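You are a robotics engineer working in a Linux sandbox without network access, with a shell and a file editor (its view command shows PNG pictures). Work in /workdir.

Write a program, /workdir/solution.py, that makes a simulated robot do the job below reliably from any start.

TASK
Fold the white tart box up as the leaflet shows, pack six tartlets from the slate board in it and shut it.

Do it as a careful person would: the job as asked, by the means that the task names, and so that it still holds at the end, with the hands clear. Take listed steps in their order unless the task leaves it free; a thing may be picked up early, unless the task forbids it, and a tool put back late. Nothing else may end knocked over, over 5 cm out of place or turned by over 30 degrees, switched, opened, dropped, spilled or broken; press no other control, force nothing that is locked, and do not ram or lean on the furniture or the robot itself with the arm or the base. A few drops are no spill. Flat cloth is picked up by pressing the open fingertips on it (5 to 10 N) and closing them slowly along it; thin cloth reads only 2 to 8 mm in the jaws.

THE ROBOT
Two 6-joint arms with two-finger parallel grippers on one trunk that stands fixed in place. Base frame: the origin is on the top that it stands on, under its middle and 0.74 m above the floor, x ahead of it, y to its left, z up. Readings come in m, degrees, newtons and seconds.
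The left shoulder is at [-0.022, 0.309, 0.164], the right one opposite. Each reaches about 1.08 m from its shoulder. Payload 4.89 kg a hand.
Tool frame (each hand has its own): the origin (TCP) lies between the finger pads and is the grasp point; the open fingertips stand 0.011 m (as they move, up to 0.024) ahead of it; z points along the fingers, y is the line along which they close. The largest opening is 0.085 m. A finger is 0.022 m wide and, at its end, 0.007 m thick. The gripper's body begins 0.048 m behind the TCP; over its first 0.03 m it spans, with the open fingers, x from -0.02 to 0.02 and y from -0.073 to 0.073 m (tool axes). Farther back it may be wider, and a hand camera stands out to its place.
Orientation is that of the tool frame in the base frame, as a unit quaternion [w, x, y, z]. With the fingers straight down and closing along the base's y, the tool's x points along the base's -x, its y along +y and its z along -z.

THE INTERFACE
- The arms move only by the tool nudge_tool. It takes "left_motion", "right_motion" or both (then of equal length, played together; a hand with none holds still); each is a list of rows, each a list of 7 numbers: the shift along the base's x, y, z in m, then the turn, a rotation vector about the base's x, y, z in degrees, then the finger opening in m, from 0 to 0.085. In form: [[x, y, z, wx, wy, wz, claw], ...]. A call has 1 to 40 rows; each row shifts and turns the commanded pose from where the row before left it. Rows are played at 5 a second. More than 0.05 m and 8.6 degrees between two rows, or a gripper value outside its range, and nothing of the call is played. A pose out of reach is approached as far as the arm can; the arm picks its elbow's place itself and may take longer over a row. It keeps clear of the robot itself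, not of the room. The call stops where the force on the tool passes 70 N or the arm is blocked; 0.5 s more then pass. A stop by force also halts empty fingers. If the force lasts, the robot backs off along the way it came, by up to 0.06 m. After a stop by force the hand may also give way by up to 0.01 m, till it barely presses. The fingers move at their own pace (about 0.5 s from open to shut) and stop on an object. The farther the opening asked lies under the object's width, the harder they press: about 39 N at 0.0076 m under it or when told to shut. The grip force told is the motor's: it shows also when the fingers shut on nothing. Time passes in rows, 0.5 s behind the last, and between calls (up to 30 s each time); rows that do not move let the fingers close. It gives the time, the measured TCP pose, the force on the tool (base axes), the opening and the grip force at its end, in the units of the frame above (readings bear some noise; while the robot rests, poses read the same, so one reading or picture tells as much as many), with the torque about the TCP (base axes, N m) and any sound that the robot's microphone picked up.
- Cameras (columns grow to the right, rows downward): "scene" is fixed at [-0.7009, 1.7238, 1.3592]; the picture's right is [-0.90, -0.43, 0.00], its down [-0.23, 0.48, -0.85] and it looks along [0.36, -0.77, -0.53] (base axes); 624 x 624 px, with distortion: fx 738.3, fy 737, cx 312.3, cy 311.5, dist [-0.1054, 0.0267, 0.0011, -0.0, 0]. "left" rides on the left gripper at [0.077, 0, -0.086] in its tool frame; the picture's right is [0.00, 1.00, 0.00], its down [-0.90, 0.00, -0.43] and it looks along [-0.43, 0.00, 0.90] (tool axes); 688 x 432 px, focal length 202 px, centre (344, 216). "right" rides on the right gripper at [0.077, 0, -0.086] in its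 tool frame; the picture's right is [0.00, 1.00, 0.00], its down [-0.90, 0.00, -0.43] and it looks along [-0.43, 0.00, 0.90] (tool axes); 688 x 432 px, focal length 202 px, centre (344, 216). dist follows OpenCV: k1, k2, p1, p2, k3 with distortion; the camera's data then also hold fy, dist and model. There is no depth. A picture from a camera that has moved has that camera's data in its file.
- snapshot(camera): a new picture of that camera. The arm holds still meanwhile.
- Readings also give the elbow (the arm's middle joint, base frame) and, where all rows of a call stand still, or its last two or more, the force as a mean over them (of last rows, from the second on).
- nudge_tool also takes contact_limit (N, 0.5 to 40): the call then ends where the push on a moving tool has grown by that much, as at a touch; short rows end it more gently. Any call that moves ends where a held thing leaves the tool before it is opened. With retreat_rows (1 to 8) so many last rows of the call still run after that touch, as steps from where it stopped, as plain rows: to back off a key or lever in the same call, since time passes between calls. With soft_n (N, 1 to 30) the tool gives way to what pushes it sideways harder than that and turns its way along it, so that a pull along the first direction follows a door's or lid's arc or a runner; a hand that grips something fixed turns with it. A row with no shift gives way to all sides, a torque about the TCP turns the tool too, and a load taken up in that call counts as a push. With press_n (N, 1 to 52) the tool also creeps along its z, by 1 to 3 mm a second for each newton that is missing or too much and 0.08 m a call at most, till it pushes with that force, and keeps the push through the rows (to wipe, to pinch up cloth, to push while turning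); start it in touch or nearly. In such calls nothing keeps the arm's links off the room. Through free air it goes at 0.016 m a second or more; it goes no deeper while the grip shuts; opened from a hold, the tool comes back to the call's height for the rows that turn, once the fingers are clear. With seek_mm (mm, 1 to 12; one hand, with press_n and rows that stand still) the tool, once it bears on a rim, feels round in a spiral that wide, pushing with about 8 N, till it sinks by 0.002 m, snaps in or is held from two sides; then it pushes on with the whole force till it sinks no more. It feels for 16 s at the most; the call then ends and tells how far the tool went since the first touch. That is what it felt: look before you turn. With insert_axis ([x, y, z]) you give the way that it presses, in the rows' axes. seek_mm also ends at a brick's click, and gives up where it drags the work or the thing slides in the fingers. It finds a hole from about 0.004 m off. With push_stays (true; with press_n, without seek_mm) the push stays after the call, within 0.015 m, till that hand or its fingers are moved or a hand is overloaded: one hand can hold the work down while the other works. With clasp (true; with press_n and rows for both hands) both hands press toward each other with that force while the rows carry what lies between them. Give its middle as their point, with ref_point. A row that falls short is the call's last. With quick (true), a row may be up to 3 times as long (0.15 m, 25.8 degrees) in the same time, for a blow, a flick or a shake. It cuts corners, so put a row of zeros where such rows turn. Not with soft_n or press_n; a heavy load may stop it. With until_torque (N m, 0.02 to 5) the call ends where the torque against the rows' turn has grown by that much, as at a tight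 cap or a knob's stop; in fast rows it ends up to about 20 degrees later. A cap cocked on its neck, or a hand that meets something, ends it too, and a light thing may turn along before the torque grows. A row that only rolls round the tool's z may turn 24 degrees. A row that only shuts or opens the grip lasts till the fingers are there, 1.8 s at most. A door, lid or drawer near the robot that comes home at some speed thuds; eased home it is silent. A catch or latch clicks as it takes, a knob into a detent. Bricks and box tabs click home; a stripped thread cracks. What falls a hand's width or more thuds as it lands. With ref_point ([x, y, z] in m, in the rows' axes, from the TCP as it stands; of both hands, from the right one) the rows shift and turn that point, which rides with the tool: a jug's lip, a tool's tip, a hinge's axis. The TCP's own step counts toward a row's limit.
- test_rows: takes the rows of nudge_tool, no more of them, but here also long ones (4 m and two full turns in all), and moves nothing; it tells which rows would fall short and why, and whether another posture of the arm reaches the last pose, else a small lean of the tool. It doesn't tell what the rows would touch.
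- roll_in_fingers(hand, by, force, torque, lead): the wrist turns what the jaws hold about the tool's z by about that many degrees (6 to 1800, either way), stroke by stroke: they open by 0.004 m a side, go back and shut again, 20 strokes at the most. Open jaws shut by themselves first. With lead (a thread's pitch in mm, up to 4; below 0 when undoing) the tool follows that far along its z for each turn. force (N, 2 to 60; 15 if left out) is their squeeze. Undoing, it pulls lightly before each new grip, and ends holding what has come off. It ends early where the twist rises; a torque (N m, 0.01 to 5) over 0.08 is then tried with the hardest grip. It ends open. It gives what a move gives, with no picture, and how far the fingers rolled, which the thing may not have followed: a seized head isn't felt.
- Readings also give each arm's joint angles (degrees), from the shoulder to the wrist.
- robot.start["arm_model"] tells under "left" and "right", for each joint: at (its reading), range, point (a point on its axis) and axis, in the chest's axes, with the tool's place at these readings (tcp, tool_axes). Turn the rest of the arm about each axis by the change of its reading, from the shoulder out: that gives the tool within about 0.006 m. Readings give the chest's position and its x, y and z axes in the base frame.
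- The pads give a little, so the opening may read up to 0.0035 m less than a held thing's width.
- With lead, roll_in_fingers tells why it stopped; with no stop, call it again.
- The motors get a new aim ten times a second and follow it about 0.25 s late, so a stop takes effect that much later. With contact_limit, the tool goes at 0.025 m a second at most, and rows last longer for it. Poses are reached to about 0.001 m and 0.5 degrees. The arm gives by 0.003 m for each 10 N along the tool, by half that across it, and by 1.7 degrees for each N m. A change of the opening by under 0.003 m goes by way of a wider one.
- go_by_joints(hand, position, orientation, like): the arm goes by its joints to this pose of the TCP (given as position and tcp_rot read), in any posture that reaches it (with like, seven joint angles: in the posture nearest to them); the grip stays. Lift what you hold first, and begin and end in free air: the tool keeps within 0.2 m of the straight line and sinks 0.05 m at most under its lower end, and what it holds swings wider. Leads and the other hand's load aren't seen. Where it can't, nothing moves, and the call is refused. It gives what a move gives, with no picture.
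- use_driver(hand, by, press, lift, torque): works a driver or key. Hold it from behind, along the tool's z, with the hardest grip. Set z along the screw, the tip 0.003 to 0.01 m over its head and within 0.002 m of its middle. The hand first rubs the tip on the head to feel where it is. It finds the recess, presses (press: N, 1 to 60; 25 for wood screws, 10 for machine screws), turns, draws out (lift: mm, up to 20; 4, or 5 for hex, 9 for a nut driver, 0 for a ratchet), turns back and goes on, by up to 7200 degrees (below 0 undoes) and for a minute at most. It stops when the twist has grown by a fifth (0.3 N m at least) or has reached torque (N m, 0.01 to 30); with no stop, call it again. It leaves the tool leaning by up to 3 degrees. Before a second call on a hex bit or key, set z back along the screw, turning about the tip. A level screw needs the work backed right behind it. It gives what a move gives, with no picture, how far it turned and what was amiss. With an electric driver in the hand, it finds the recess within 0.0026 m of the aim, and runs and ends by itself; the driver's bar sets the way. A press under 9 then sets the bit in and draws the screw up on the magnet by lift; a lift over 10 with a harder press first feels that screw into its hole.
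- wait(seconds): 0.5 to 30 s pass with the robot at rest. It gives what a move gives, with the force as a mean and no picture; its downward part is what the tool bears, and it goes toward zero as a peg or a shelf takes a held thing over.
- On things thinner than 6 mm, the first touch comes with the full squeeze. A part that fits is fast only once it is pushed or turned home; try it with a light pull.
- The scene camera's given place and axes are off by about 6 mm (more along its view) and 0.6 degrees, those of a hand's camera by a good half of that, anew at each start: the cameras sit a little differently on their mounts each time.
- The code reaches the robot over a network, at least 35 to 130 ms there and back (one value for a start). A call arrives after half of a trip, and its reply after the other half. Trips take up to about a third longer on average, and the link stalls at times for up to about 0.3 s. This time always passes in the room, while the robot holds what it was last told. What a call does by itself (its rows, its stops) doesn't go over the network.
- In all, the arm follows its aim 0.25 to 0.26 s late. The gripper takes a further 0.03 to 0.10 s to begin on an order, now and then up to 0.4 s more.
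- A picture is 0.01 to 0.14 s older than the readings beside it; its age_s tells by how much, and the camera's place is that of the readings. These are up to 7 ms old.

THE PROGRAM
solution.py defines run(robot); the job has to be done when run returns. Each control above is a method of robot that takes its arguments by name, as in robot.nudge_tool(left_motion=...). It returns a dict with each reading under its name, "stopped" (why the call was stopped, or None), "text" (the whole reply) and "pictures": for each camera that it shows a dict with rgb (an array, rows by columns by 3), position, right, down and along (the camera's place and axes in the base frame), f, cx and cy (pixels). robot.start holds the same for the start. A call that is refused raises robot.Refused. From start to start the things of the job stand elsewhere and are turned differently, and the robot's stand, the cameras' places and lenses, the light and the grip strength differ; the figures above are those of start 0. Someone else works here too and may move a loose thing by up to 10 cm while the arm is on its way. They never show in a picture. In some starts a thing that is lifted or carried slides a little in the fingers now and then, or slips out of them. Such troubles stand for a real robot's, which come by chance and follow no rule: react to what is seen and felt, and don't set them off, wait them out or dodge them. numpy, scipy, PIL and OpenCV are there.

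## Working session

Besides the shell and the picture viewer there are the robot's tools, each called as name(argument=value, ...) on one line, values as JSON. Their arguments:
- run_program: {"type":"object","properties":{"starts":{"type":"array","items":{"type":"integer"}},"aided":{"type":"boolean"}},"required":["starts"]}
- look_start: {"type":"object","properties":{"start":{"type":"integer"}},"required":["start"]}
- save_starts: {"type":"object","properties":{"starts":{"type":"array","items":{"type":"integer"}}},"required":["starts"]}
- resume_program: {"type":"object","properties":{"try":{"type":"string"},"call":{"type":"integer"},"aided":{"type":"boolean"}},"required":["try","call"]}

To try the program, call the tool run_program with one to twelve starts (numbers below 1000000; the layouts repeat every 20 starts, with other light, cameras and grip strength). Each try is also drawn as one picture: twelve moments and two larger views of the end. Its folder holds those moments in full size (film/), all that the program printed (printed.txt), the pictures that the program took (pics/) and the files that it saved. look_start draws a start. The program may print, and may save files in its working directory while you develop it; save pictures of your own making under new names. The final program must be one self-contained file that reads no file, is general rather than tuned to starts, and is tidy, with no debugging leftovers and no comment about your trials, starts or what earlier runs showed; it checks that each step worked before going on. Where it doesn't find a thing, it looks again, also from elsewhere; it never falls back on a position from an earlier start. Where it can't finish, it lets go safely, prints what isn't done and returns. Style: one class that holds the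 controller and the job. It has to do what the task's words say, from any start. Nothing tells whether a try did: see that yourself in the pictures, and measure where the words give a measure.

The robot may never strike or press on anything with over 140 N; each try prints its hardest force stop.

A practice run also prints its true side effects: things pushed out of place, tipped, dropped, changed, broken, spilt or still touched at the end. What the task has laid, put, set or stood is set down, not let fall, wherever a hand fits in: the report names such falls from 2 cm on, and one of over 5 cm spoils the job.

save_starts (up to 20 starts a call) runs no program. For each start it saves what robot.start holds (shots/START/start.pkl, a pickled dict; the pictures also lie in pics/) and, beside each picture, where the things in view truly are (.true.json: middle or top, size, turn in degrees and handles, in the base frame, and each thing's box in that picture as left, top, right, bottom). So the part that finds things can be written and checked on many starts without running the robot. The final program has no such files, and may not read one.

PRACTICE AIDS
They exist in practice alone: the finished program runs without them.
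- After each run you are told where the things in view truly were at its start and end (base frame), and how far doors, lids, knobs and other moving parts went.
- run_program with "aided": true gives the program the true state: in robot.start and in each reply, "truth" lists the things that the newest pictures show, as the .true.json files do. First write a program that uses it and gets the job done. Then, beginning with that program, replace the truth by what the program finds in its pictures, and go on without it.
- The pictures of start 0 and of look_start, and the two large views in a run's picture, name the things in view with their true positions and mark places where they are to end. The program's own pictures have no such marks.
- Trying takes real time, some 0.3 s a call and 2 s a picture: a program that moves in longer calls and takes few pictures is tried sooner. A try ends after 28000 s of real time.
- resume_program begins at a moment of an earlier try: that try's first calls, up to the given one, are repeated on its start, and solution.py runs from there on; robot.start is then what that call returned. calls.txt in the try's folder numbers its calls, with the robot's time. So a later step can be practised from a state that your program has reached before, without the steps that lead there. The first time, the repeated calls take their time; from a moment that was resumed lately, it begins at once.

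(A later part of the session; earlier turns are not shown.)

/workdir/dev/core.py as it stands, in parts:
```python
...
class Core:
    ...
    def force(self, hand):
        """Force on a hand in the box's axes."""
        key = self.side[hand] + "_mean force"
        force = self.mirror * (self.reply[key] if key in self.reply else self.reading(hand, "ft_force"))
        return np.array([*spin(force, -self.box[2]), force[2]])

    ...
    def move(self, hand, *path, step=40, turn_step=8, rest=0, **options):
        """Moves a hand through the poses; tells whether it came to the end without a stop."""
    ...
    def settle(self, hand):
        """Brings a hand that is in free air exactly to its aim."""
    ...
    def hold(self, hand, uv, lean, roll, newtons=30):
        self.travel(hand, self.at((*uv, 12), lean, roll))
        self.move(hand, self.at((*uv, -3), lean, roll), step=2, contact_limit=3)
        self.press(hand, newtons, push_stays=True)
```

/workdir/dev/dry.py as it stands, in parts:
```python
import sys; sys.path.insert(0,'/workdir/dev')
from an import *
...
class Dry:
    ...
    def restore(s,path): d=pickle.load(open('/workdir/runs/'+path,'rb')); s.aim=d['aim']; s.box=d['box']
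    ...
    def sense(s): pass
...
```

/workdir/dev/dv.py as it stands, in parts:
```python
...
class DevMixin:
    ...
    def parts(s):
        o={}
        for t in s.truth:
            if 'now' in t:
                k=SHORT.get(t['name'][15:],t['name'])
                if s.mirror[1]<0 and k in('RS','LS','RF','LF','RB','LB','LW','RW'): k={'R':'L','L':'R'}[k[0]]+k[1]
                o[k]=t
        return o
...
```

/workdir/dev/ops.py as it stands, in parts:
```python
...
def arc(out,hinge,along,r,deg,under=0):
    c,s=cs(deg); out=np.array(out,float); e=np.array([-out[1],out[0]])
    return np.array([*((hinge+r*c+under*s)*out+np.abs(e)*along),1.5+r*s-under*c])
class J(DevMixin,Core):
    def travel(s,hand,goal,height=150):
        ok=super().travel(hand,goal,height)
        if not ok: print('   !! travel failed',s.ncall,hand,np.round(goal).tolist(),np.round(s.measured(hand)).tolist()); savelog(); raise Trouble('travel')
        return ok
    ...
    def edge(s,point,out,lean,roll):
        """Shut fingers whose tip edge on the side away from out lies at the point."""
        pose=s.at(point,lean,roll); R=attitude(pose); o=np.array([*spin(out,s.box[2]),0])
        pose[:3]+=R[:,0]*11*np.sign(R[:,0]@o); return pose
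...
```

resume_program(try="020_start13", call=24, aided=true)

```text
start 13: the program ran to its end; ended at 446 s after 204 calls; force stops 0; side effects: tart box is still touched; tart box inner is still touched; picture: runs/032_start13/film.png
truly, at the start (base frame, m): white tart box middle [0.066, 0.167, 0.002], turned -11.0 degrees; tartlet middle [0.216, -0.138, 0.021], turned 109.0 degrees; white tart box inside top [0.066, 0.169, 0.003], turned -11.0 degrees; tartlet middle [0.231, -0.216, 0.021], turned 156.0 degrees; tartlet middle [0.155, -0.231, 0.021], turned 62.0 degrees; tartlet middle [0.078, -0.246, 0.021], turned -32.0 degrees; tartlet middle [0.063, -0.167, 0.021], turned -79.0 degrees; tartlet middle [0.14, -0.152, 0.021], turned 15.0 degrees; tart box leaflet middle [0.451, 0.106, 0.133], turned -95.0 degrees; white tart box right front ear middle [0.171, 0.037, 0.002], turned to -0.0 degrees (shut 90.0, open 0.0); white tart box right side middle [0.192, 0.142, 0.002], turned to 0.0 degrees (shut 90.0, open 0.0); slate board middle [0.147, -0.192, 0.006], turned -79.0 degrees; white tart box right back ear middle [0.213, 0.243, 0.002], turned to 0.0 degrees (shut 90.0, open 0.0); white tart box wall top middle [0.04, 0.04, 0.002], turned to -0.0 degrees (shut 90.0, open 0.0); white tart box inner wall middle [0.035, 0.015, 0.002], turned to 0.0 degrees (shut 90.0, open 0.0); white tart box front wall middle [0.045, 0.065, 0.002], turned to -0.0 degrees (shut 90.0, open 0.0)
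truly, at the end (base frame, m): white tart box middle [0.135, 0.199, 0.001], turned 1.0 degrees; tartlet middle [0.216, -0.138, 0.021], turned 109.0 degrees; white tart box inside top [0.135, 0.2, 0.003], turned 1.0 degrees; tartlet middle [0.231, -0.216, 0.021], turned 156.0 degrees; tartlet middle [0.155, -0.231, 0.021], turned 62.0 degrees; tartlet middle [0.063, -0.167, 0.021], turned -79.0 degrees; white tart box wall top middle [0.137, 0.119, 0.05], turned to 10.5 degrees (shut 90.0, open 0.0); white tart box inner wall middle [0.137, 0.141, 0.059], turned to 63.4 degrees (shut 90.0, open 0.0); white tart box front wall middle [0.137, 0.118, 0.024], turned to 91.5 degrees (shut 90.0, open 0.0); white tart box right back ear middle [0.221, 0.282, 0.03], turned to 84.1 degrees (shut 90.0, open 0.0); white tart box right side middle [0.248, 0.201, 0.023], turned to 74.9 degrees (shut 90.0, open 0.0); white tart box right front ear middle [0.222, 0.127, 0.031], turned to 99.3 degrees (shut 90.0, open 0.0); white tart box left front ear middle [0.051, 0.125, 0.031], turned to 103.3 degrees (shut 90.0, open 0.0); white tart box back wall middle [0.133, 0.303, 0.002], turned to 0.3 degrees (shut 90.0, open 0.0); white tart box left side middle [0.022, 0.196, 0.023], turned to 73.0 degrees (shut 90.0, open 0.0); white tart box right lid wing middle [0.249, 0.408, 0.002], turned to 0.1 degrees (shut 90.0, open 0.0)
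truly, parts that move: white tart box right front ear turns from 90 (shut) to 0 (open) degrees: -0 at the start, -39.4 to 160.4 on the way, 99.3 at the end; white tart box right side turns from 90 (shut) to 0 (open) degrees: 0 at the start, 0 to 149.9 on the way, 74.9 at the end; white tart box right back ear turns from 90 (shut) to 0 (open) degrees: 0 at the start, -39.3 to 157.5 on the way, 84.1 at the end; white tart box wall top turns from 90 (shut) to 0 (open) degrees: -0 at the start, -0 to 12.9 on the way, 10.5 at the end; white tart box inner wall turns from 90 (shut) to 0 (open) degrees: 0 at the start, 0 to 63.4 on the way, 63.4 at the end; white tart box front wall turns from 90 (shut) to 0 (open) degrees: -0 at the start, -0.2 to 99 on the way, 91.5 at the end; white tart box right lid wing turns from 90 (shut) to 0 (open) degrees: 0 at the start, 0 to 0.1 on the way, 0.1 at the end; white tart box back wall turns from 90 (shut) to 0 (open) degrees: -0 at the start, -0.7 to 0.3 on the way, 0.3 at the end
.4] F[-4.1, -15.8, 14.8] w0.2 FW=-0 WT=9 IW=46 RS=80 RF=86 LF=84 [134.4, 200.7, 1.1] 
185:back [0.5, -193.3, 4.3] F[-0.2, -0.4, -0.2] w0.2 FW=0 WT=1 IW=20 RS=80 RF=86 LF=84 [134.6, 200.5, 1.2] 
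186:under [0.1, -175.5, 4.0] F[-0.0, -3.8, 0.5] w0.2 FW=0 WT=3 IW=26 RS=80 RF=86 LF=84 [134.6, 200.3, 1.0] 
187:(78.5, 15) [0.8, -166.4, 17.9] F[1.2, -3.1, -1.9] w0.2 FW=6 WT=6 IW=32 RS=80 RF=86 LF=84 [135.4, 199.2, 1.7] 
188:(76.5, 30) [0.9, -157.2, 34.6] F[-0.1, -2.0, -1.2] w0.2 FW=16 WT=8 IW=34 RS=80 RF=86 LF=84 [135.4, 199.2, 1.7] 
189:(75, 60) [0.1, -127.9, 62.3] F[0.5, -3.1, 0.3] w0.2 FW=44 WT=9 IW=36 RS=80 RF=86 LF=84 [135.4, 199.2, 1.7] 
190:(77, 95) [1.0, -84.4, 73.5] F[1.0, -1.8, 0.1] w0.2 FW=81 WT=7 IW=31 RS=80 LS=80 RF=88 LF=88 [135.4, 199.2, 1.7] 
== raised at call 190
191:turned [0.2, -100.3, 67.6] F[-0.9, -1.6, 0.7] w0.2 FW=74 WT=4 IW=26 RS=80 LS=80 RF=87 LF=86 [135.2, 199.2, 1.6] 
192:w(-86, 64) [-0.3, -86.6, 65.9] F[0.4, -1.5, 2.4] w0.2 FW=84 WT=4 IW=26 RS=80 LS=80 RF=88 LF=88 [135.2, 199.2, 1.5] 
193:w(-78, 63) [0.1, -79.1, 65.3] F[0.2, -1.3, 2.5] w0.2 FW=91 WT=4 IW=26 RS=80 LS=80 RF=91 LF=91 [135.2, 199.0, 1.5] 
194:w(-72, 60) [-0.1, -73.6, 63.3] F[-0.1, -4.0, 3.1] w0.2 FW=93 WT=8 IW=30 RS=80 LS=79 RF=108 LF=107 [135.2, 199.0, 1.5] 
195:w(-67, 56) [0.1, -68.7, 60.8] F[-2.2, -3.6, 6.3] w0.2 FW=95 WT=13 IW=38 RS=79 LS=78 RF=126 LF=121 [135.2, 199.0, 1.5] 
196:opened [0.4, -60.7, 61.3] F[-1.1, -1.4, 3.5] w33.5 FW=99 WT=9 IW=35 RS=73 LS=69 RF=132 LF=124 [135.2, 199.0, 1.5] 
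197:i(-61, 48) [1.3, -58.8, 53.1] F[-0.7, 0.1, 9.0] w34.8 FW=98 WT=10 IW=38 RS=72 LS=69 RF=126 LF=118 [135.2, 199.0, 1.5] 
198:i(-61, 42) [0.4, -58.6, 46.1] F[-0.9, -2.1, 5.2] w34.9 FW=98 WT=9 IW=34 RS=72 LS=68 RF=124 LF=115 [135.2, 198.8, 1.5] 
199:i(-61, 36) [0.7, -57.4, 42.4] F[-1.4, 1.9, 9.2] w34.5 FW=95 WT=11 IW=41 RS=72 LS=68 RF=108 LF=106 [135.2, 198.8, 1.5] 
200:i(-62, 30) [0.8, -56.0, 37.0] F[-1.9, 2.6, 9.7] w32.3 FW=92 WT=13 IW=52 RS=73 LS=70 RF=100 LF=104 [135.2, 198.8, 1.5] 
201:i(-66, 24) [0.9, -55.5, 31.4] F[0.1, 2.3, 9.9] w37.4 FW=89 WT=13 IW=62 RS=74 LS=72 RF=98 LF=102 [135.2, 198.6, 1.3] 
202:i(-71, 20) [0.7, -52.6, 28.7] F[-0.4, 1.5, 9.4] w47.2 FW=91 WT=13 IW=63 RS=74 LS=72 RF=101 LF=106 [135.2, 198.6, 1.3] 
203:i(-75, 18) [0.7, -51.3, 27.4] F[0.5, 1.2, 8.3] w53.1 FW=92 WT=13 IW=63 RS=75 LS=73 RF=103 LF=107 [135.2, 198.6, 1.3] 
204:open [1.1, -76.7, 29.4] F[-1.0, 1.5, 7.3] w47.7 FW=92 WT=10 IW=63 RS=75 LS=73 RF=99 LF=103 [135.2, 198.6, 1.3] 
== rolled at call 204
```

```bash
cd /workdir; grep "top\|free\|==\|!!" runs/032_start13/printed.txt | head -n 20 | cut -c1-130
```

```text
17:top [87.2, 8.6, 18.4] F[5.9, -0.6, 17.6] w0.0 RS=150 RF=-39 RB=-39 [104.0, 196.2, -8.6] 
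18:free [131.8, 8.8, 73.2] F[1.4, 0.3, 0.1] w0.0 RS=80 RF=-18 RB=-18 [104.0, 196.4, -8.5] 
== right at call 35
59:top [-85.1, -22.5, 15.6] F[-9.5, 2.9, 17.4] w0.0 LS=154 LF=-55 LB=-55 [106.4, 193.2, -0.5] 
60:free [-130.3, -21.3, 72.5] F[0.3, -0.5, 0.4] w0.0 LS=81 LF=-26 LB=-26 [106.4, 193.2, -0.5] 
== sides at call 65
   !! miss 89 near 26
   !! miss 90 near 26
90:eartop [-126.3, 71.9, 26.1] F[-0.8, 0.2, -0.2] w20.2 LS=94 LB=5 [129.4, 192.8, 8.2] 
   !! miss 91 near 48
91:earfree [-116.5, 102.2, 19.1] F[-2.5, 0.1, -0.4] w32.6 LS=114 LB=3 [130.0, 194.0, 7.6] 
== LB at call 98
   !! miss 99 near 49
   !! miss 100 near 50
== held at call 121
126:eartop [100.1, 57.8, 13.2] F[0.1, 0.2, -0.1] w17.9 RS=80 RB=158 [325.5, 198.3, -9.4] tilt1
127:earfree [97.0, 100.0, 66.8] F[-0.6, 0.3, -1.2] w27.6 RS=78 RB=84 [325.5, 198.3, -9.4] 
== RB at call 127
134:eartop [-99.7, -53.8, 12.1] F[0.2, -0.4, 0.3] w17.9 LS=82 LF=157 [328.4, 200.0, -10.3] 
135:earfree [-99.2, -98.8, 67.1] F[-0.1, -0.2, 0.0] w26.2 LS=79 LF=84 [328.4, 200.0, -10.3] 
```

```bash
cd /workdir; grep "^126:\|^125:" runs/032_start13/printed.txt; cat > solution.py <<'E'
import sys; sys.path.insert(0,'/workdir/dev')
from ops import *
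def run(robot):
    s=J(robot); s.restore('023_start13/state_right.pkl'); s.settle(FAR); s.sense()
    s.hold(FAR,(0,-52),(8,-25),90,25); s.sense()
    out=np.array((1,0))
    def P(d): return s.edge(arc(out,106.5,0,33,d,1.5),out,(8,0),0)
    def st(tag):
        A=s.parts(); print(tag,A['RS']['now'],A['RF']['now'],np.round(s.force(NEAR)[[0,2]],1).tolist(),end=' | ')
    s.travel(NEAR,P(50),110)
    import time
    for top,waits in((140,(5,)),(140,(20,)),(140,(30,30))):
        s.move(NEAR,*[P(d) for d in(70,90,110,125,top)],step=4,rest=2); st('top')
        for w in waits: s.reply=robot.wait(seconds=w); st(w)
        s.move(NEAR,*[P(d) for d in(125,110,90,70)],step=6,rest=2); st('free'); print()
    s.reply=robot.wait(seconds=30); st('wait'); print()
E
```

```text
125:ear90 [101.4, 95.9, 10.5] F[-0.3, 0.6, 0.6] w47.7 RS=88 RB=89 [326.3, 199.0, -9.7] 
126:eartop [100.1, 57.8, 13.2] F[0.1, 0.2, -0.1] w17.9 RS=80 RB=158 [325.5, 198.3, -9.4] tilt1
```

resume_program(try="023_start13", call=52, aided=true)

```text
start 13: the program ran to its end; ended at 258 s after 21 calls; force stops 0; side effects: tart box is still touched; picture: runs/033_start13/film.png
truly, at the start (base frame, m): white tart box middle [0.066, 0.167, 0.002], turned -11.0 degrees; tartlet middle [0.216, -0.138, 0.021], turned 109.0 degrees; white tart box inside top [0.066, 0.169, 0.003], turned -11.0 degrees; tartlet middle [0.231, -0.216, 0.021], turned 156.0 degrees; tartlet middle [0.155, -0.231, 0.021], turned 62.0 degrees; tartlet middle [0.078, -0.246, 0.021], turned -32.0 degrees; tartlet middle [0.063, -0.167, 0.021], turned -79.0 degrees; tartlet middle [0.14, -0.152, 0.021], turned 15.0 degrees; tart box leaflet middle [0.451, 0.106, 0.133], turned -95.0 degrees; white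 tart box right front ear middle [0.171, 0.037, 0.002], turned to -0.0 degrees (shut 90.0, open 0.0); white tart box right side middle [0.192, 0.142, 0.002], turned to 0.0 degrees (shut 90.0, open 0.0); slate board middle [0.147, -0.192, 0.006], turned -79.0 degrees; white tart box right back ear middle [0.213, 0.243, 0.002], turned to 0.0 degrees (shut 90.0, open 0.0); white tart box wall top middle [0.04, 0.04, 0.002], turned to -0.0 degrees (shut 90.0, open 0.0); white tart box inner wall middle [0.035, 0.015, 0.002], turned to 0.0 degrees (shut 90.0, open 0.0); white tart box front wall middle [0.045, 0.065, 0.002], turned to -0.0 degrees (shut 90.0, open 0.0)
truly, at the end (base frame, m): white tart box middle [0.105, 0.197, 0.002], turned 0.0 degrees; white tart box inside top [0.105, 0.199, 0.003], turned 0.0 degrees; tartlet middle [0.231, -0.216, 0.021], turned 156.0 degrees; tartlet middle [0.155, -0.231, 0.021], turned 62.0 degrees; tartlet middle [0.063, -0.167, 0.021], turned -79.0 degrees; tartlet middle [0.14, -0.152, 0.021], turned 15.0 degrees; white tart box right side middle [0.216, 0.197, 0.024], turned to 80.3 degrees (shut 90.0, open 0.0); white tart box front wall middle [0.105, 0.093, 0.002], turned to 0.2 degrees (shut 90.0, open 0.0); white tart box wall top middle [0.105, 0.067, 0.002], turned to -0.0 degrees (shut 90.0, open 0.0); white tart box inner wall middle [0.105, 0.042, 0.002], turned to -0.0 degrees (shut 90.0, open 0.0); white tart box right back ear middle [0.217, 0.301, 0.024], turned to -1.3 degrees (shut 90.0, open 0.0); white tart box right front ear middle [0.216, 0.09, 0.024], turned to -1.3 degrees (shut 90.0, open 0.0); white tart box left front ear middle [-0.024, 0.091, 0.002], turned to 0.2 degrees (shut 90.0, open 0.0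); white tart box left side middle [-0.024, 0.198, 0.002], turned to 0.2 degrees (shut 90.0, open 0.0); white tart box back wall middle [0.106, 0.302, 0.002], turned to 0.0 degrees (shut 90.0, open 0.0); white tart box left back ear middle [-0.023, 0.302, 0.002], turned to 0.1 degrees (shut 90.0, open 0.0)
truly, parts that move: white tart box right front ear turns from 90 (shut) to 0 (open) degrees: -0 at the start, -3.1 to -0 on the way, -1.3 at the end; white tart box right side turns from 90 (shut) to 0 (open) degrees: 0 at the start, 0 to 135.9 on the way, 80.3 at the end; white tart box right back ear turns from 90 (shut) to 0 (open) degrees: 0 at the start, -3.1 to 0.1 on the way, -1.3 at the end; white tart box wall top turns from 90 (shut) to 0 (open) degrees: -0 at the start, -0 to -0 on the way, -0 at the end; white tart box inner wall turns from 90 (shut) to 0 (open) degrees: 0 at the start, 0 to 0 on the way, -0 at the end; white tart box front wall turns from 90 (shut) to 0 (open) degrees: -0 at the start, -0 to 0.2 on the way, 0.2 at the end; white tart box back wall turns from 90 (shut) to 0 (open) degrees: -0 at the start, -0.2 to -0 on the way, 0 at the end; white tart box left side turns from 90 (shut) to 0 (open) degrees: 0.2 at the start, 0.2 to 0.2 on the way, 0.2 at the end
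top 134.8 -1.2 [3.6, 2.1] | 5 134.8 -1.2 [3.6, 2.2] | free 79.7 -1.2 [0.1, 0.1] | 
top 135.3 -1.9 [2.6, 4.9] | 20 135.4 -2.1 [2.3, 4.7] | free 80.4 -1.3 [-0.2, 0.1] | 
top 135.1 -1.6 [4.4, 1.6] | 30 135.0 -1.6 [3.8, 2.0] | 30 135.0 -1.6 [3.3, 2.2] | free 80.4 -1.4 [0.1, 0.1] | 
wait 80.3 -1.3 [0.0, -0.0] |
```

```bash
cd /workdir; for d in runs/02[0-9]* runs/03*; do a=$(stat -c %Y $d/solution.py); b=$(stat -c %Y $d/printed.txt); c=$(stat -c %W $d); echo $d $(date -d @$c +%H:%M:%S) $(date -d @$a +%H:%M:%S) $(date -d @$b +%H:%M:%S) $(tail -n 1 $d/calls.txt 2>/dev/null) $(ls $d/state* 2>/dev/null | xargs -r stat -c %Y | sort | while read t; do date -d @$t +%M:%S; done | tr '\n' ' '); done
```

```text
runs/020_start13 18:45:34 18:45:34 18:51:06 99 233.2 s nudge_tool 46:28 48:50 50:31 51:06
runs/021_start13 18:53:23 18:53:23 18:57:57 113 192.7 s nudge_tool
runs/022_start13 19:03:51 19:03:51 19:06:32 89 163.9 s nudge_tool
runs/023_start13 19:12:22 19:12:22 19:14:59 77 162.0 s nudge_tool 13:48 14:59
runs/024_start13 19:16:01 19:16:01 19:19:44 101 214.6 s nudge_tool 19:44
runs/025_start13 19:24:03 19:24:03 19:29:49 158 320.9 s nudge_tool 26:49 27:25 27:52 28:53 29:49
runs/026_start13 19:31:53 19:31:53 19:35:45 95 293.5 s wait
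runs/027_start13 19:39:16 19:39:16 19:44:29 151 308.2 s nudge_tool 41:00 41:45 42:23 42:57 43:43 44:29
runs/028_start13 19:49:01 19:49:01 19:55:41 212 424.5 s nudge_tool 50:28 51:08 51:42 52:29 53:34 54:08 55:05 55:41
runs/029_start13 19:57:11 19:57:11 20:03:28 227 416.6 s nudge_tool
runs/030_start13 20:05:18 20:05:18 20:07:14 06:14 07:14
runs/031_start13 20:20:29 20:20:29 20:34:56 214 427.2 s nudge_tool 33:55 34:56
runs/032_start13 20:43:21 20:43:21 21:00:10 228 445.8 s nudge_tool 47:39 49:56 52:08 53:20 53:59 55:04 56:32 57:34 59:00 00:10
runs/033_start13 21:02:30 21:02:30 21:09:54 73 258.1 s wait
```

```bash
cd /workdir; ls; ls dev runs; cat dev/core.py
```

```text
dev
pics
runs
shots
solution.py
start0
dev:
__pycache__
an.py
card.py
core.py
dry.py
dv.py
geo.py
lib.py
model.py
ops.py
space.py

runs:
002_start18
003_start11
004_start11
005_start11
006_start11
007_start11
008_start11
009_start4
010_start11
011_start11
012_start11
013_start11
014_start15
014_start5
014_start7
014_start9
015_start11
016_start11
017_start17
018_start17
019_start17
020_start13
021_start13
022_start13
023_start13
024_start13
025_start13
026_start13
027_start13
028_start13
029_start13
030_start13
031_start13
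032_start13
033_start13
import numpy as np
from scipy.spatial.transform import Rotation

NEAR, FAR = "near", "far"
UP = np.array([0.0, 0.0, 1.0])
DOWNWARD = np.diag([-1.0, 1.0, -1.0])
NEAR_FOOT = np.array([60.0, 420.0])
ELBOW_ROOM = 272


class Trouble(Exception):
    """A step did not work."""


def turn(axis, degrees):
    axis = np.asarray(axis, float)
    return Rotation.from_rotvec(axis / np.linalg.norm(axis) * np.radians(degrees)).as_matrix()


def cs(degrees):
    return np.cos(np.radians(degrees)), np.sin(np.radians(degrees))


def spin(xy, degrees):
    c, s = cs(degrees)
    return np.array([c * xy[0] - s * xy[1], s * xy[0] + c * xy[1]])


def attitude(pose):
    """Tool axes of a pose [x, y, z, lean x, lean y, roll, opening]."""
    lean = Rotation.from_rotvec(np.radians([-pose[4], pose[3], 0.0])).as_matrix()
    return lean @ turn(UP, pose[5]) @ DOWNWARD


def tip_offset(opening, finger):
    depth = np.interp(opening, [0, 20, 40, 60, 85], [24, 24.2, 22.5, 19, 11])
    return np.array([0.0, finger * opening / 2, depth])


def hand_pose(tip, lean=(0, 0), roll=0, opening=0, finger=0):
    pose = np.array([0, 0, 0, lean[0], lean[1], roll, opening], float)
    pose[:3] = np.asarray(tip, float) - attitude(pose) @ tip_offset(opening, finger)
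    return pose


class Core:
    def __init__(self, robot, mirrored=False):
        self.robot = robot
        self.reply = robot.start
        self.box = np.zeros(3)
        self.face(mirrored)

    def face(self, mirrored):
        self.mirror = np.array([1.0, -1.0 if mirrored else 1.0, 1.0])
        self.side = {NEAR: "right", FAR: "left"} if mirrored else {NEAR: "left", FAR: "right"}
        self.aim = {}
        for hand in (NEAR, FAR):
            self.aim[hand] = self.measured(hand)

    def reading(self, hand, name):
        return self.reply[self.side[hand] + "_" + name]

    def measured(self, hand):
        w, x, y, z = self.reading(hand, "tcp_rot")
        axes = Rotation.from_quat([x, y, z, w]).as_matrix() * np.outer(self.mirror, self.mirror)
        tilt = np.degrees(np.arccos(np.clip(-axes[2, 2], -1, 1)))
        lean = -axes[:2, 2] * tilt / max(np.hypot(*axes[:2, 2]), 1e-9)
        pose = np.array([*(1000 * self.mirror * self.reading(hand, "position")), *lean, 0.0,
                         np.clip(1000 * self.reading(hand, "grip_width"), 0, 85)])
        across = attitude(pose).T @ axes[:, 1]
        joints = self.reading(hand, "joint angles")
        expected = (joints[6] - joints[0]) * (1 if hand == NEAR else -1)
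        pose[5] = expected + (np.degrees(np.arctan2(across[0], across[1])) - expected + 180) % 360 - 180
        return pose

    def force(self, hand):
        """Force on a hand in the box's axes."""
        key = self.side[hand] + "_mean force"
        force = self.mirror * (self.reply[key] if key in self.reply else self.reading(hand, "ft_force"))
        return np.array([*spin(force, -self.box[2]), force[2]])

    def at(self, tip, lean=(0, 0), roll=0, opening=0, finger=0):
        """Hand pose for a fingertip place, lean and roll given in the box's frame."""
        yaw = self.box[2]
        return hand_pose([*(self.box[:2] + spin(tip, yaw)), tip[2]], spin(lean, yaw), roll + yaw, opening, finger)

    def tip(self, hand, finger=0):
        pose = self.measured(hand)
        point = pose[:3] + attitude(pose) @ tip_offset(pose[6], finger)
        return np.array([*spin(point[:2] - self.box[:2], -self.box[2]), point[2]])

    def row(self, a, b):
        twist = Rotation.from_matrix(attitude(b) @ attitude(a).T).as_rotvec(degrees=True)
        twist *= self.mirror * self.mirror[1]
        return [*map(float, (b - a)[:3] * self.mirror / 1000), *map(float, twist), float(np.clip(b[6], 0, 85) / 1000)]

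    def move(self, hand, *path, step=40, turn_step=8, rest=0, **options):
        """Moves a hand through the poses; tells whether it came to the end without a stop."""
        poses = [self.aim[hand]]
        for goal in path:
            change = goal - poses[-1]
            swing = np.hypot(*change[3:5]) + abs(change[5])
            count = int(np.ceil(max(np.linalg.norm(change[:3]) / step, swing / turn_step, 1e-6)))
            poses += list(np.linspace(poses[-1], goal, count + 1)[1:])
        poses += [poses[-1]] * rest
        for first in range(0, len(poses) - 1, 40):
            part = poses[first:first + 41]
            rows = [self.row(a, b) for a, b in zip(part, part[1:])]
            self.send(hand, part, rows, options)
            self.aim[hand] = part[-1]
            if self.reply["stopped"] or "press_n" in options:
                self.aim[hand] = np.append(self.measured(hand)[:6], part[-1][6])
            if self.reply["stopped"]:
                return False
        return True

    def send(self, hand, part, rows, options):
        self.reply = self.robot.nudge_tool(**{self.side[hand] + "_motion": rows}, **options)

    def shifted(self, hand, dx=0, dy=0, dz=0, opening=None):
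        pose = self.aim[hand] + [dx, dy, dz, 0, 0, 0, 0]
        if opening is not None:
            pose[6] = opening
        return pose

    def miss(self, hand):
        return np.linalg.norm((self.measured(hand) - self.aim[hand])[:3])

    def settle(self, hand):
        """Brings a hand that is in free air exactly to its aim."""
        goal = self.aim[hand]
        for _ in range(3):
            if self.miss(hand) > 1.5:
                self.move(hand, rest=3)
            if self.miss(hand) <= 1.5:
                return True
            self.aim[hand] = np.append(self.measured(hand)[:6], goal[6])
            self.move(hand, goal, step=10, rest=1)
        return self.miss(hand) <= 3

    def way_round(self, start, goal):
        """Poses that keep the near hand at a distance from its own shoulder."""
        ends = [pose[:2] - NEAR_FOOT for pose in (start, goal)]
        bearings = [np.arctan2(x, -y) for x, y in ends]
        radii = [max(np.linalg.norm(end), ELBOW_ROOM) for end in ends]
        count = int(abs(bearings[1] - bearings[0]) / 0.2)
        poses = []
        for share in np.linspace(0, 1, count + 2)[1:-1] if count > 1 else []:
            pose = start + share * (goal - start)
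            bearing, radius = np.interp(share, [0, 1], bearings), np.interp(share, [0, 1], radii)
            pose[:2] = NEAR_FOOT + radius * np.array([np.sin(bearing), -np.cos(bearing)])
            pose[3:5] = start[3:5] * max(0, 1 - 3 * share) + goal[3:5] * max(0, 3 * share - 2)
            poses.append(pose)
        return poses

    def travel(self, hand, goal, height=150):
        """Up, across and down to a pose."""
        start, over = self.aim[hand].copy(), goal.copy()
        start[2] = max(start[2], height)
        over[2] = max(over[2], height)
        between = self.way_round(start, over) if hand == NEAR else []
        return (self.move(hand, start, *between, over) and self.settle(hand)
                and self.move(hand, goal, step=25, rest=1) and self.settle(hand))

    def press(self, hand, newtons, **options):
        return self.move(hand, rest=4, press_n=newtons, insert_axis=[0, 0, -1], **options)

    def hold(self, hand, uv, lean, roll, newtons=30):
        self.travel(hand, self.at((*uv, 12), lean, roll))
        self.move(hand, self.at((*uv, -3), lean, roll), step=2, contact_limit=3)
        self.press(hand, newtons, push_stays=True)
```

```bash
cd /workdir; cat dev/ops.py; cat solution.py; cat dev/dv.py
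```

```text
from dv import *
def arc(out,hinge,along,r,deg,under=0):
    c,s=cs(deg); out=np.array(out,float); e=np.array([-out[1],out[0]])
    return np.array([*((hinge+r*c+under*s)*out+np.abs(e)*along),1.5+r*s-under*c])
class J(DevMixin,Core):
    def travel(s,hand,goal,height=150):
        ok=super().travel(hand,goal,height)
        if not ok: print('   !! travel failed',s.ncall,hand,np.round(goal).tolist(),np.round(s.measured(hand)).tolist()); savelog(); raise Trouble('travel')
        return ok
    def drag_to(s,goal,uv=(30,-30),lean=(5,-8)):
        for k in range(8):
            s.sense(); e=np.array(goal)-s.box[:2]
            if np.linalg.norm(e)<6: break
            d=e/0.8; d*=min(1,70/np.linalg.norm(d))
            roll=(np.degrees(np.arctan2(d[1],d[0]))-10)%180+10-s.box[2]
            s.travel(FAR,s.at((*uv,12),lean,roll),90); s.move(FAR,s.at((*uv,-3),lean,roll),step=2,contact_limit=3); s.press(FAR,10)
            s.move(FAR,s.shifted(FAR,*d),step=4,press_n=10,insert_axis=[0,0,-1]); s.move(FAR,s.shifted(FAR,dz=20)); s.tell(f'drag {np.round(d)}',keys='x')
    def edge(s,point,out,lean,roll):
        """Shut fingers whose tip edge on the side away from out lies at the point."""
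        pose=s.at(point,lean,roll); R=attitude(pose); o=np.array([*spin(out,s.box[2]),0])
        pose[:3]+=R[:,0]*11*np.sign(R[:,0]@o); return pose
    def catch_edge(s,hand,P,R,out,k,want=10):
        s.travel(hand,P(R+7,0,2,10),120)
        dz=-2.5
        for i in range(4):
            s.move(hand,P(R+7,0,2,dz),step=3,rest=2); f=s.force(hand)[2]
            if 1<f<6: break
            dz+=(f-3)/3.5 if f>1 else -1
        r=R-3
        for i in range(6):
            s.move(hand,P(r,0,2,dz),step=1.5,rest=2); f=s.force(hand)[:2]@out
            if abs(f-want)<2.5: break
            r-=np.clip((want-f)/2.5,-2,3)
        s.tell(f'edge dz{dz:.1f} r{r:.1f}',hand,0,k); return r+f/2.3-R,dz
    def fold_side(s,sg,top=162):
        out=np.array((sg,0)); v=10 if sg>0 else -22; roll=0 if sg>0 else -180; k='RS RF RB' if sg>0 else 'LS LF LB'
        off=0
        def P(r,deg,lam,dz=0,under=0): return s.edge(arc(out,106.5+off,v,r,deg,under)+[0,0,dz],out,(sg*lam,0),roll)
        off,dz=s.catch_edge(NEAR,P,45.2,out,k); r=37.8
        s.move(NEAR,P(r,0,2,dz),step=2)
        s.move(NEAR,*[P(r,d,min(15,2+d*0.6),dz) for d in(8,14,20,26,32,38,44)],step=2,rest=2); s.tell(f'pass1 off{off:.1f}',NEAR,0,k)
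        s.move(NEAR,P(46,20,10,-2),P(50,0,8,3),step=4); s.tell('back',NEAR,0,k)
        s.move(NEAR,P(38,0,10,3),step=3,rest=2); s.tell('under',NEAR,0,k); off-=2
        s.move(NEAR,*[P(rr,d,12) for rr,d in((39,10),(38,20),(37,30),(36,40))],step=2.5,rest=2); s.tell('40',NEAR,0,k)
        s.move(NEAR,*[P(rr,d,10) for rr,d in((36,50),(35,60),(34,70),(33,85))],*[P(33,d,6,0,1.5) for d in(105,120,135,150)],P(33,top,4,0,0),step=3,rest=6); s.tell('top',NEAR,0,k)
        s.move(NEAR,*[P(36,d,8,0,1.5) for d in(150,130,110,90,75)],P(45,70,8,30),step=6); s.tell('free',NEAR,0,k)
    def slide(s,hand,goal,tip,lean,roll):
        s.travel(hand,s.at(tip,lean,roll,34),110); s.move(hand,s.shifted(hand,opening=0),rest=2); s.tell('gripped',hand,0,'RS')
        path=[]
        for g in np.atleast_2d(goal):
            for b in np.linspace(s.box,g,4)[1:]:
                s.box=b; path.append(s.at(tip,lean,roll,0))
        s.move(hand,*path,step=8,turn_step=2,rest=2); s.tell('slid',hand,0,'RS')
        s.move(hand,s.at(tip,lean,roll,30),rest=1); s.move(hand,s.at(np.add(tip,(0,0,50)),lean,roll,30),step=15); s.tell('letgo',hand,0,'RS')
    def ear_pose(s,sg,end,deg,leans,roll,z=14,back_off=False):
        lean=[np.interp(deg,[0,30,60,90,150],np.array(leans)[:,i]) for i in(0,1)]
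        R=attitude([0,0,0,*lean,roll]); finger=-sg*np.sign(R[0,1]); rise=(44-z)/-R[2,2]
        corners=np.array([R@[x,finger*y,-h] for x in(-11,11) for y,h in((0,0),(7,0),(12,8),(12,rise),(0,rise))])
        c,si=cs(deg); along=np.array([-sg*si,end*c]); back=np.array([sg*c,end*si]); r=np.interp(deg,[90,150],[30,36])
        depth=corners[:,:2]@back; wgt=np.exp(-(depth-depth.min())/2); touch=wgt@corners[:,:2]/wgt.sum()
        tip=np.array([106.5*sg,78.2*end])+along*(r-touch@along)+back*(1.5-depth.min())
        outside=112 if back_off else np.interp(deg,[115,150],[126,109.5])
        opening=max(outside-sg*tip[0],0)*np.clip((deg-35)/35,0,1)
        return s.at((*tip,z),lean,roll,opening,finger)
    def fold_ear(s,hand,sg,end,leans,roll,z=14,top=165):
        k=('R' if sg>0 else 'L'); k=f"{k}S {k}{'F' if end<0 else 'B'}"
        def P(deg,dz=0,b=False): return s.ear_pose(sg,end,deg,leans,roll,z,b)+[0,0,dz,0,0,0,0]
        s.travel(hand,P(-36,45),110); s.move(hand,P(-36),step=10)
        s.move(hand,*[P(d) for d in range(-20,91,10)],step=6,rest=2); s.tell('ear90',hand,0,k)
        s.move(hand,*[P(d) for d in np.linspace(100,top,7)],step=4,rest=6); s.tell('eartop',hand,0,k)
        s.move(hand,*[P(d,0,True) for d in(150,135,120,110,100,90,80)],P(74,0,True),P(74,55,True),step=8); s.tell('earfree',hand,0,k)
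    def park_near(s): s.travel(NEAR,np.array([30,190,380,0,0,-90,0.]),200)
    def lift(s,hand,dz=60): s.move(hand,s.shifted(hand,dz=dz),step=15); s.settle(hand)
    def stand_back(s,roll=None):
        s.lift(FAR,70); s.travel(FAR,np.array([170,-20,150,0,-20,s.aim[FAR][5] if roll is None else roll,0.]))
    def raise_front(s,u=0):
        out=np.array((0,-1)); off=0; k='FW WT IW RS LS RF LF'
        def P(r,deg,lam,dz=0,under=0): return s.edge(arc(out,81.5+off,u,r,deg,under)+[0,0,dz],out,(0,-lam),90)
        off,dz=s.catch_edge(FAR,P,93.5,out,k,12); r=85.3
        s.move(FAR,P(r,0,2,dz),step=1.5,rest=1)
        s.move(FAR,*[P(rr,d,lam,dz) for rr,d,lam in((r,3,5),(r,6,9),(r-.5,9,13),(r-1,12,16),(83,15,18),(81,18,20),(78,22,20),(75,26,20))],step=1.5,rest=2); s.tell(f'pass1 off{off:.1f}',FAR,0,k)
        s.move(FAR,P(84,16,20),P(96,8,18),P(99,0,14,5),step=4); s.tell('back',FAR,0,k); off=(off-2)/2-1
        s.move(FAR,P(84,0,14,5),step=3,rest=2); s.tell('under',FAR,0,k)
        for path in(((81,7),(78.5,15)),((76.5,30),),((75,45),(75,60)),((76,75),(77,95))):
            s.move(FAR,*[P(rr,d,26) for rr,d in path],step=3,rest=2); s.tell(f'{path[-1]}',FAR,0,k)
    def roll_front(s,u=0):
        k='FW WT IW RS LS RF LF'
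        def T(v,z,lam=0,outer=None): return s.at((u,v,z),(0,-lam),180,0 if outer is None else v-outer,-1)
        s.move(FAR,T(-100,66,15),step=5); s.tell('turned',FAR,-1,k)
        for v,z,lam in((-86,64,15),(-78,63,12),(-72,60,8),(-67,56,4)):
            s.move(FAR,T(v,z,lam),step=2,rest=2); s.tell(f'w{v,z}',FAR,-1,k)
        s.move(FAR,T(-64,58),T(-60,58,0,-92),step=3,rest=2); s.tell('opened',FAR,-1,k)
        for v,z,o in((-61,48,-92),(-61,42,-90),(-61,36,-88),(-62,30,-85),(-66,24,-83.5),(-71,20,-83.5),(-75,18,-82.5)):
            s.move(FAR,T(v,z,0,o),step=2,rest=2); s.tell(f'i{v,z}',FAR,-1,k)
        s.move(FAR,s.shifted(FAR,opening=30),rest=2); s.tell('open',FAR,0,k)
LBL=((-12,-22),(-20,-14),(-24,-4),(-22,-5),(-12,-15))
RBL=((6,-20),(14,-10),(14,-2),(10,-8),(8,-12))
LFL=((-6,0),(-8,-2),(-6,-4),(-6,-4),(-6,-2))
RFL=((10,-12),(10,-12),(8,-12),(5,-12),(5,-12))
import sys; sys.path.insert(0,'/workdir/dev')
from ops import *
def run(robot):
    s=J(robot); s.restore('023_start13/state_right.pkl'); s.settle(FAR); s.sense()
    s.hold(FAR,(0,-52),(8,-25),90,25); s.sense()
    out=np.array((1,0))
    def P(d): return s.edge(arc(out,106.5,0,33,d,1.5),out,(8,0),0)
    def st(tag):
        A=s.parts(); print(tag,A['RS']['now'],A['RF']['now'],np.round(s.force(NEAR)[[0,2]],1).tolist(),end=' | ')
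    s.travel(NEAR,P(50),110)
    import time
    for top,waits in((140,(5,)),(140,(20,)),(140,(30,30))):
        s.move(NEAR,*[P(d) for d in(70,90,110,125,top)],step=4,rest=2); st('top')
        for w in waits: s.reply=robot.wait(seconds=w); st(w)
        s.move(NEAR,*[P(d) for d in(125,110,90,70)],step=6,rest=2); st('free'); print()
    s.reply=robot.wait(seconds=30); st('wait'); print()
import sys; sys.path.insert(0,'/workdir/dev')
from core import *
import pickle, model
from PIL import Image
from lib import SHORT
PIV={'RS':(106.5,0),'LS':(-106.5,0),'FW':(0,-81.5),'BW':(0,81.5)}
class DevMixin:
    ncall=0; stage=''; worst=None
    def parts(s):
        o={}
        for t in s.truth:
            if 'now' in t:
                k=SHORT.get(t['name'][15:],t['name'])
                if s.mirror[1]<0 and k in('RS','LS','RF','LF','RB','LB','LW','RW'): k={'R':'L','L':'R'}[k[0]]+k[1]
                o[k]=t
        return o
    @property
    def truth(s): return s.reply.get('truth',[])
    def truebox(s):
        b=[t for t in s.truth if t['name']=='white tart box'][0]
        c=np.array(b['centre'][:2])*1000*s.mirror[:2]; yaw=b['yaw'] if s.mirror[1]>0 else (360-b['yaw'])%360-180
        P=s.parts(); A=[(0,0)];Bq=[c]
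        for k,v in PIV.items():
            if k in P: A.append(v);Bq.append(np.array(P[k]['pivot'][:2])*1000*s.mirror[:2])
        A=np.array([spin(a,yaw) for a in A]);Bq=np.array(Bq)
        a=A-A.mean(0);q=Bq-Bq.mean(0)
        d=np.degrees((a[:,0]*q[:,1]-a[:,1]*q[:,0]).sum()/((a*a).sum()+50**2))
        return np.array([*(Bq.mean(0)-spin(A.mean(0),d)),yaw+d]),b
    def sense(s): s.box=s.truebox()[0]
    def send(s,hand,part,rows,options):
        super().send(hand,part,rows,options); s.ncall+=1
        st=s.reply['stopped']
        if st and 'left the tool' not in st and not('contact_limit' in options and 'changed by' in st): print('   !!',s.ncall,hand,st[:150])
        ex=[l for l in s.reply['text'].split('\n') if l and not l.startswith(('left','right','time_s','chest','head pan','stopped in','stops so'))]
        if ex: print('   ..',s.ncall,' | '.join(e[:120] for e in ex))
        miss=np.linalg.norm(s.measured(hand)[:3]-part[-1][:3])
        if not st and miss>16: print('   !! miss',s.ncall,hand,round(miss))
        other=s.aim[FAR if hand==NEAR else NEAR]
        LOG.append((s.stage,s.ncall,hand,part,other.copy(),s.box.copy()))
    def tell(s,tag,hand=None,f=0,keys=None):
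        P=s.parts(); ang=' '.join(f"{k}={P[k]['now']:.0f}" for k in (keys.split() if keys else P) if k in P)
        bx,b=s.truebox(); m=''
        if hand: m=f"{np.round(s.tip(hand,f),1).tolist()} F{np.round(s.force(hand),1).tolist()} w{s.measured(hand)[6]:.1f}"
        print(f"{s.ncall}:{tag}",m,ang,np.round(bx,1).tolist(),f"tilt{b['tilt']}" if b['tilt'] else '')
    def snap(s,cam,name=None):
        r=s.robot.snapshot(camera=s.side.get(cam,cam)); s.ncall+=1
        s.reply=dict(s.reply,truth=r.get('truth',[]))
        if name: pickle.dump(r,open(name+'.pkl','wb')); Image.fromarray(r['pictures'][s.side.get(cam,cam)]['rgb']).save(name+'.png')
        return r
    def mark(s,name):
        pickle.dump(dict(aim=s.aim,box=s.box,mirror=s.mirror),open(f'state_{name}.pkl','wb')); print(f'== {name} at call {s.ncall}'); s.stage=name
    def restore(s,path):
        d=pickle.load(open('/workdir/runs/'+path,'rb')); s.face(d['mirror'][1]<0); s.aim=d['aim']; s.box=d['box']
LOG=[]
def savelog(): pickle.dump(LOG,open('log.pkl','wb'))
```

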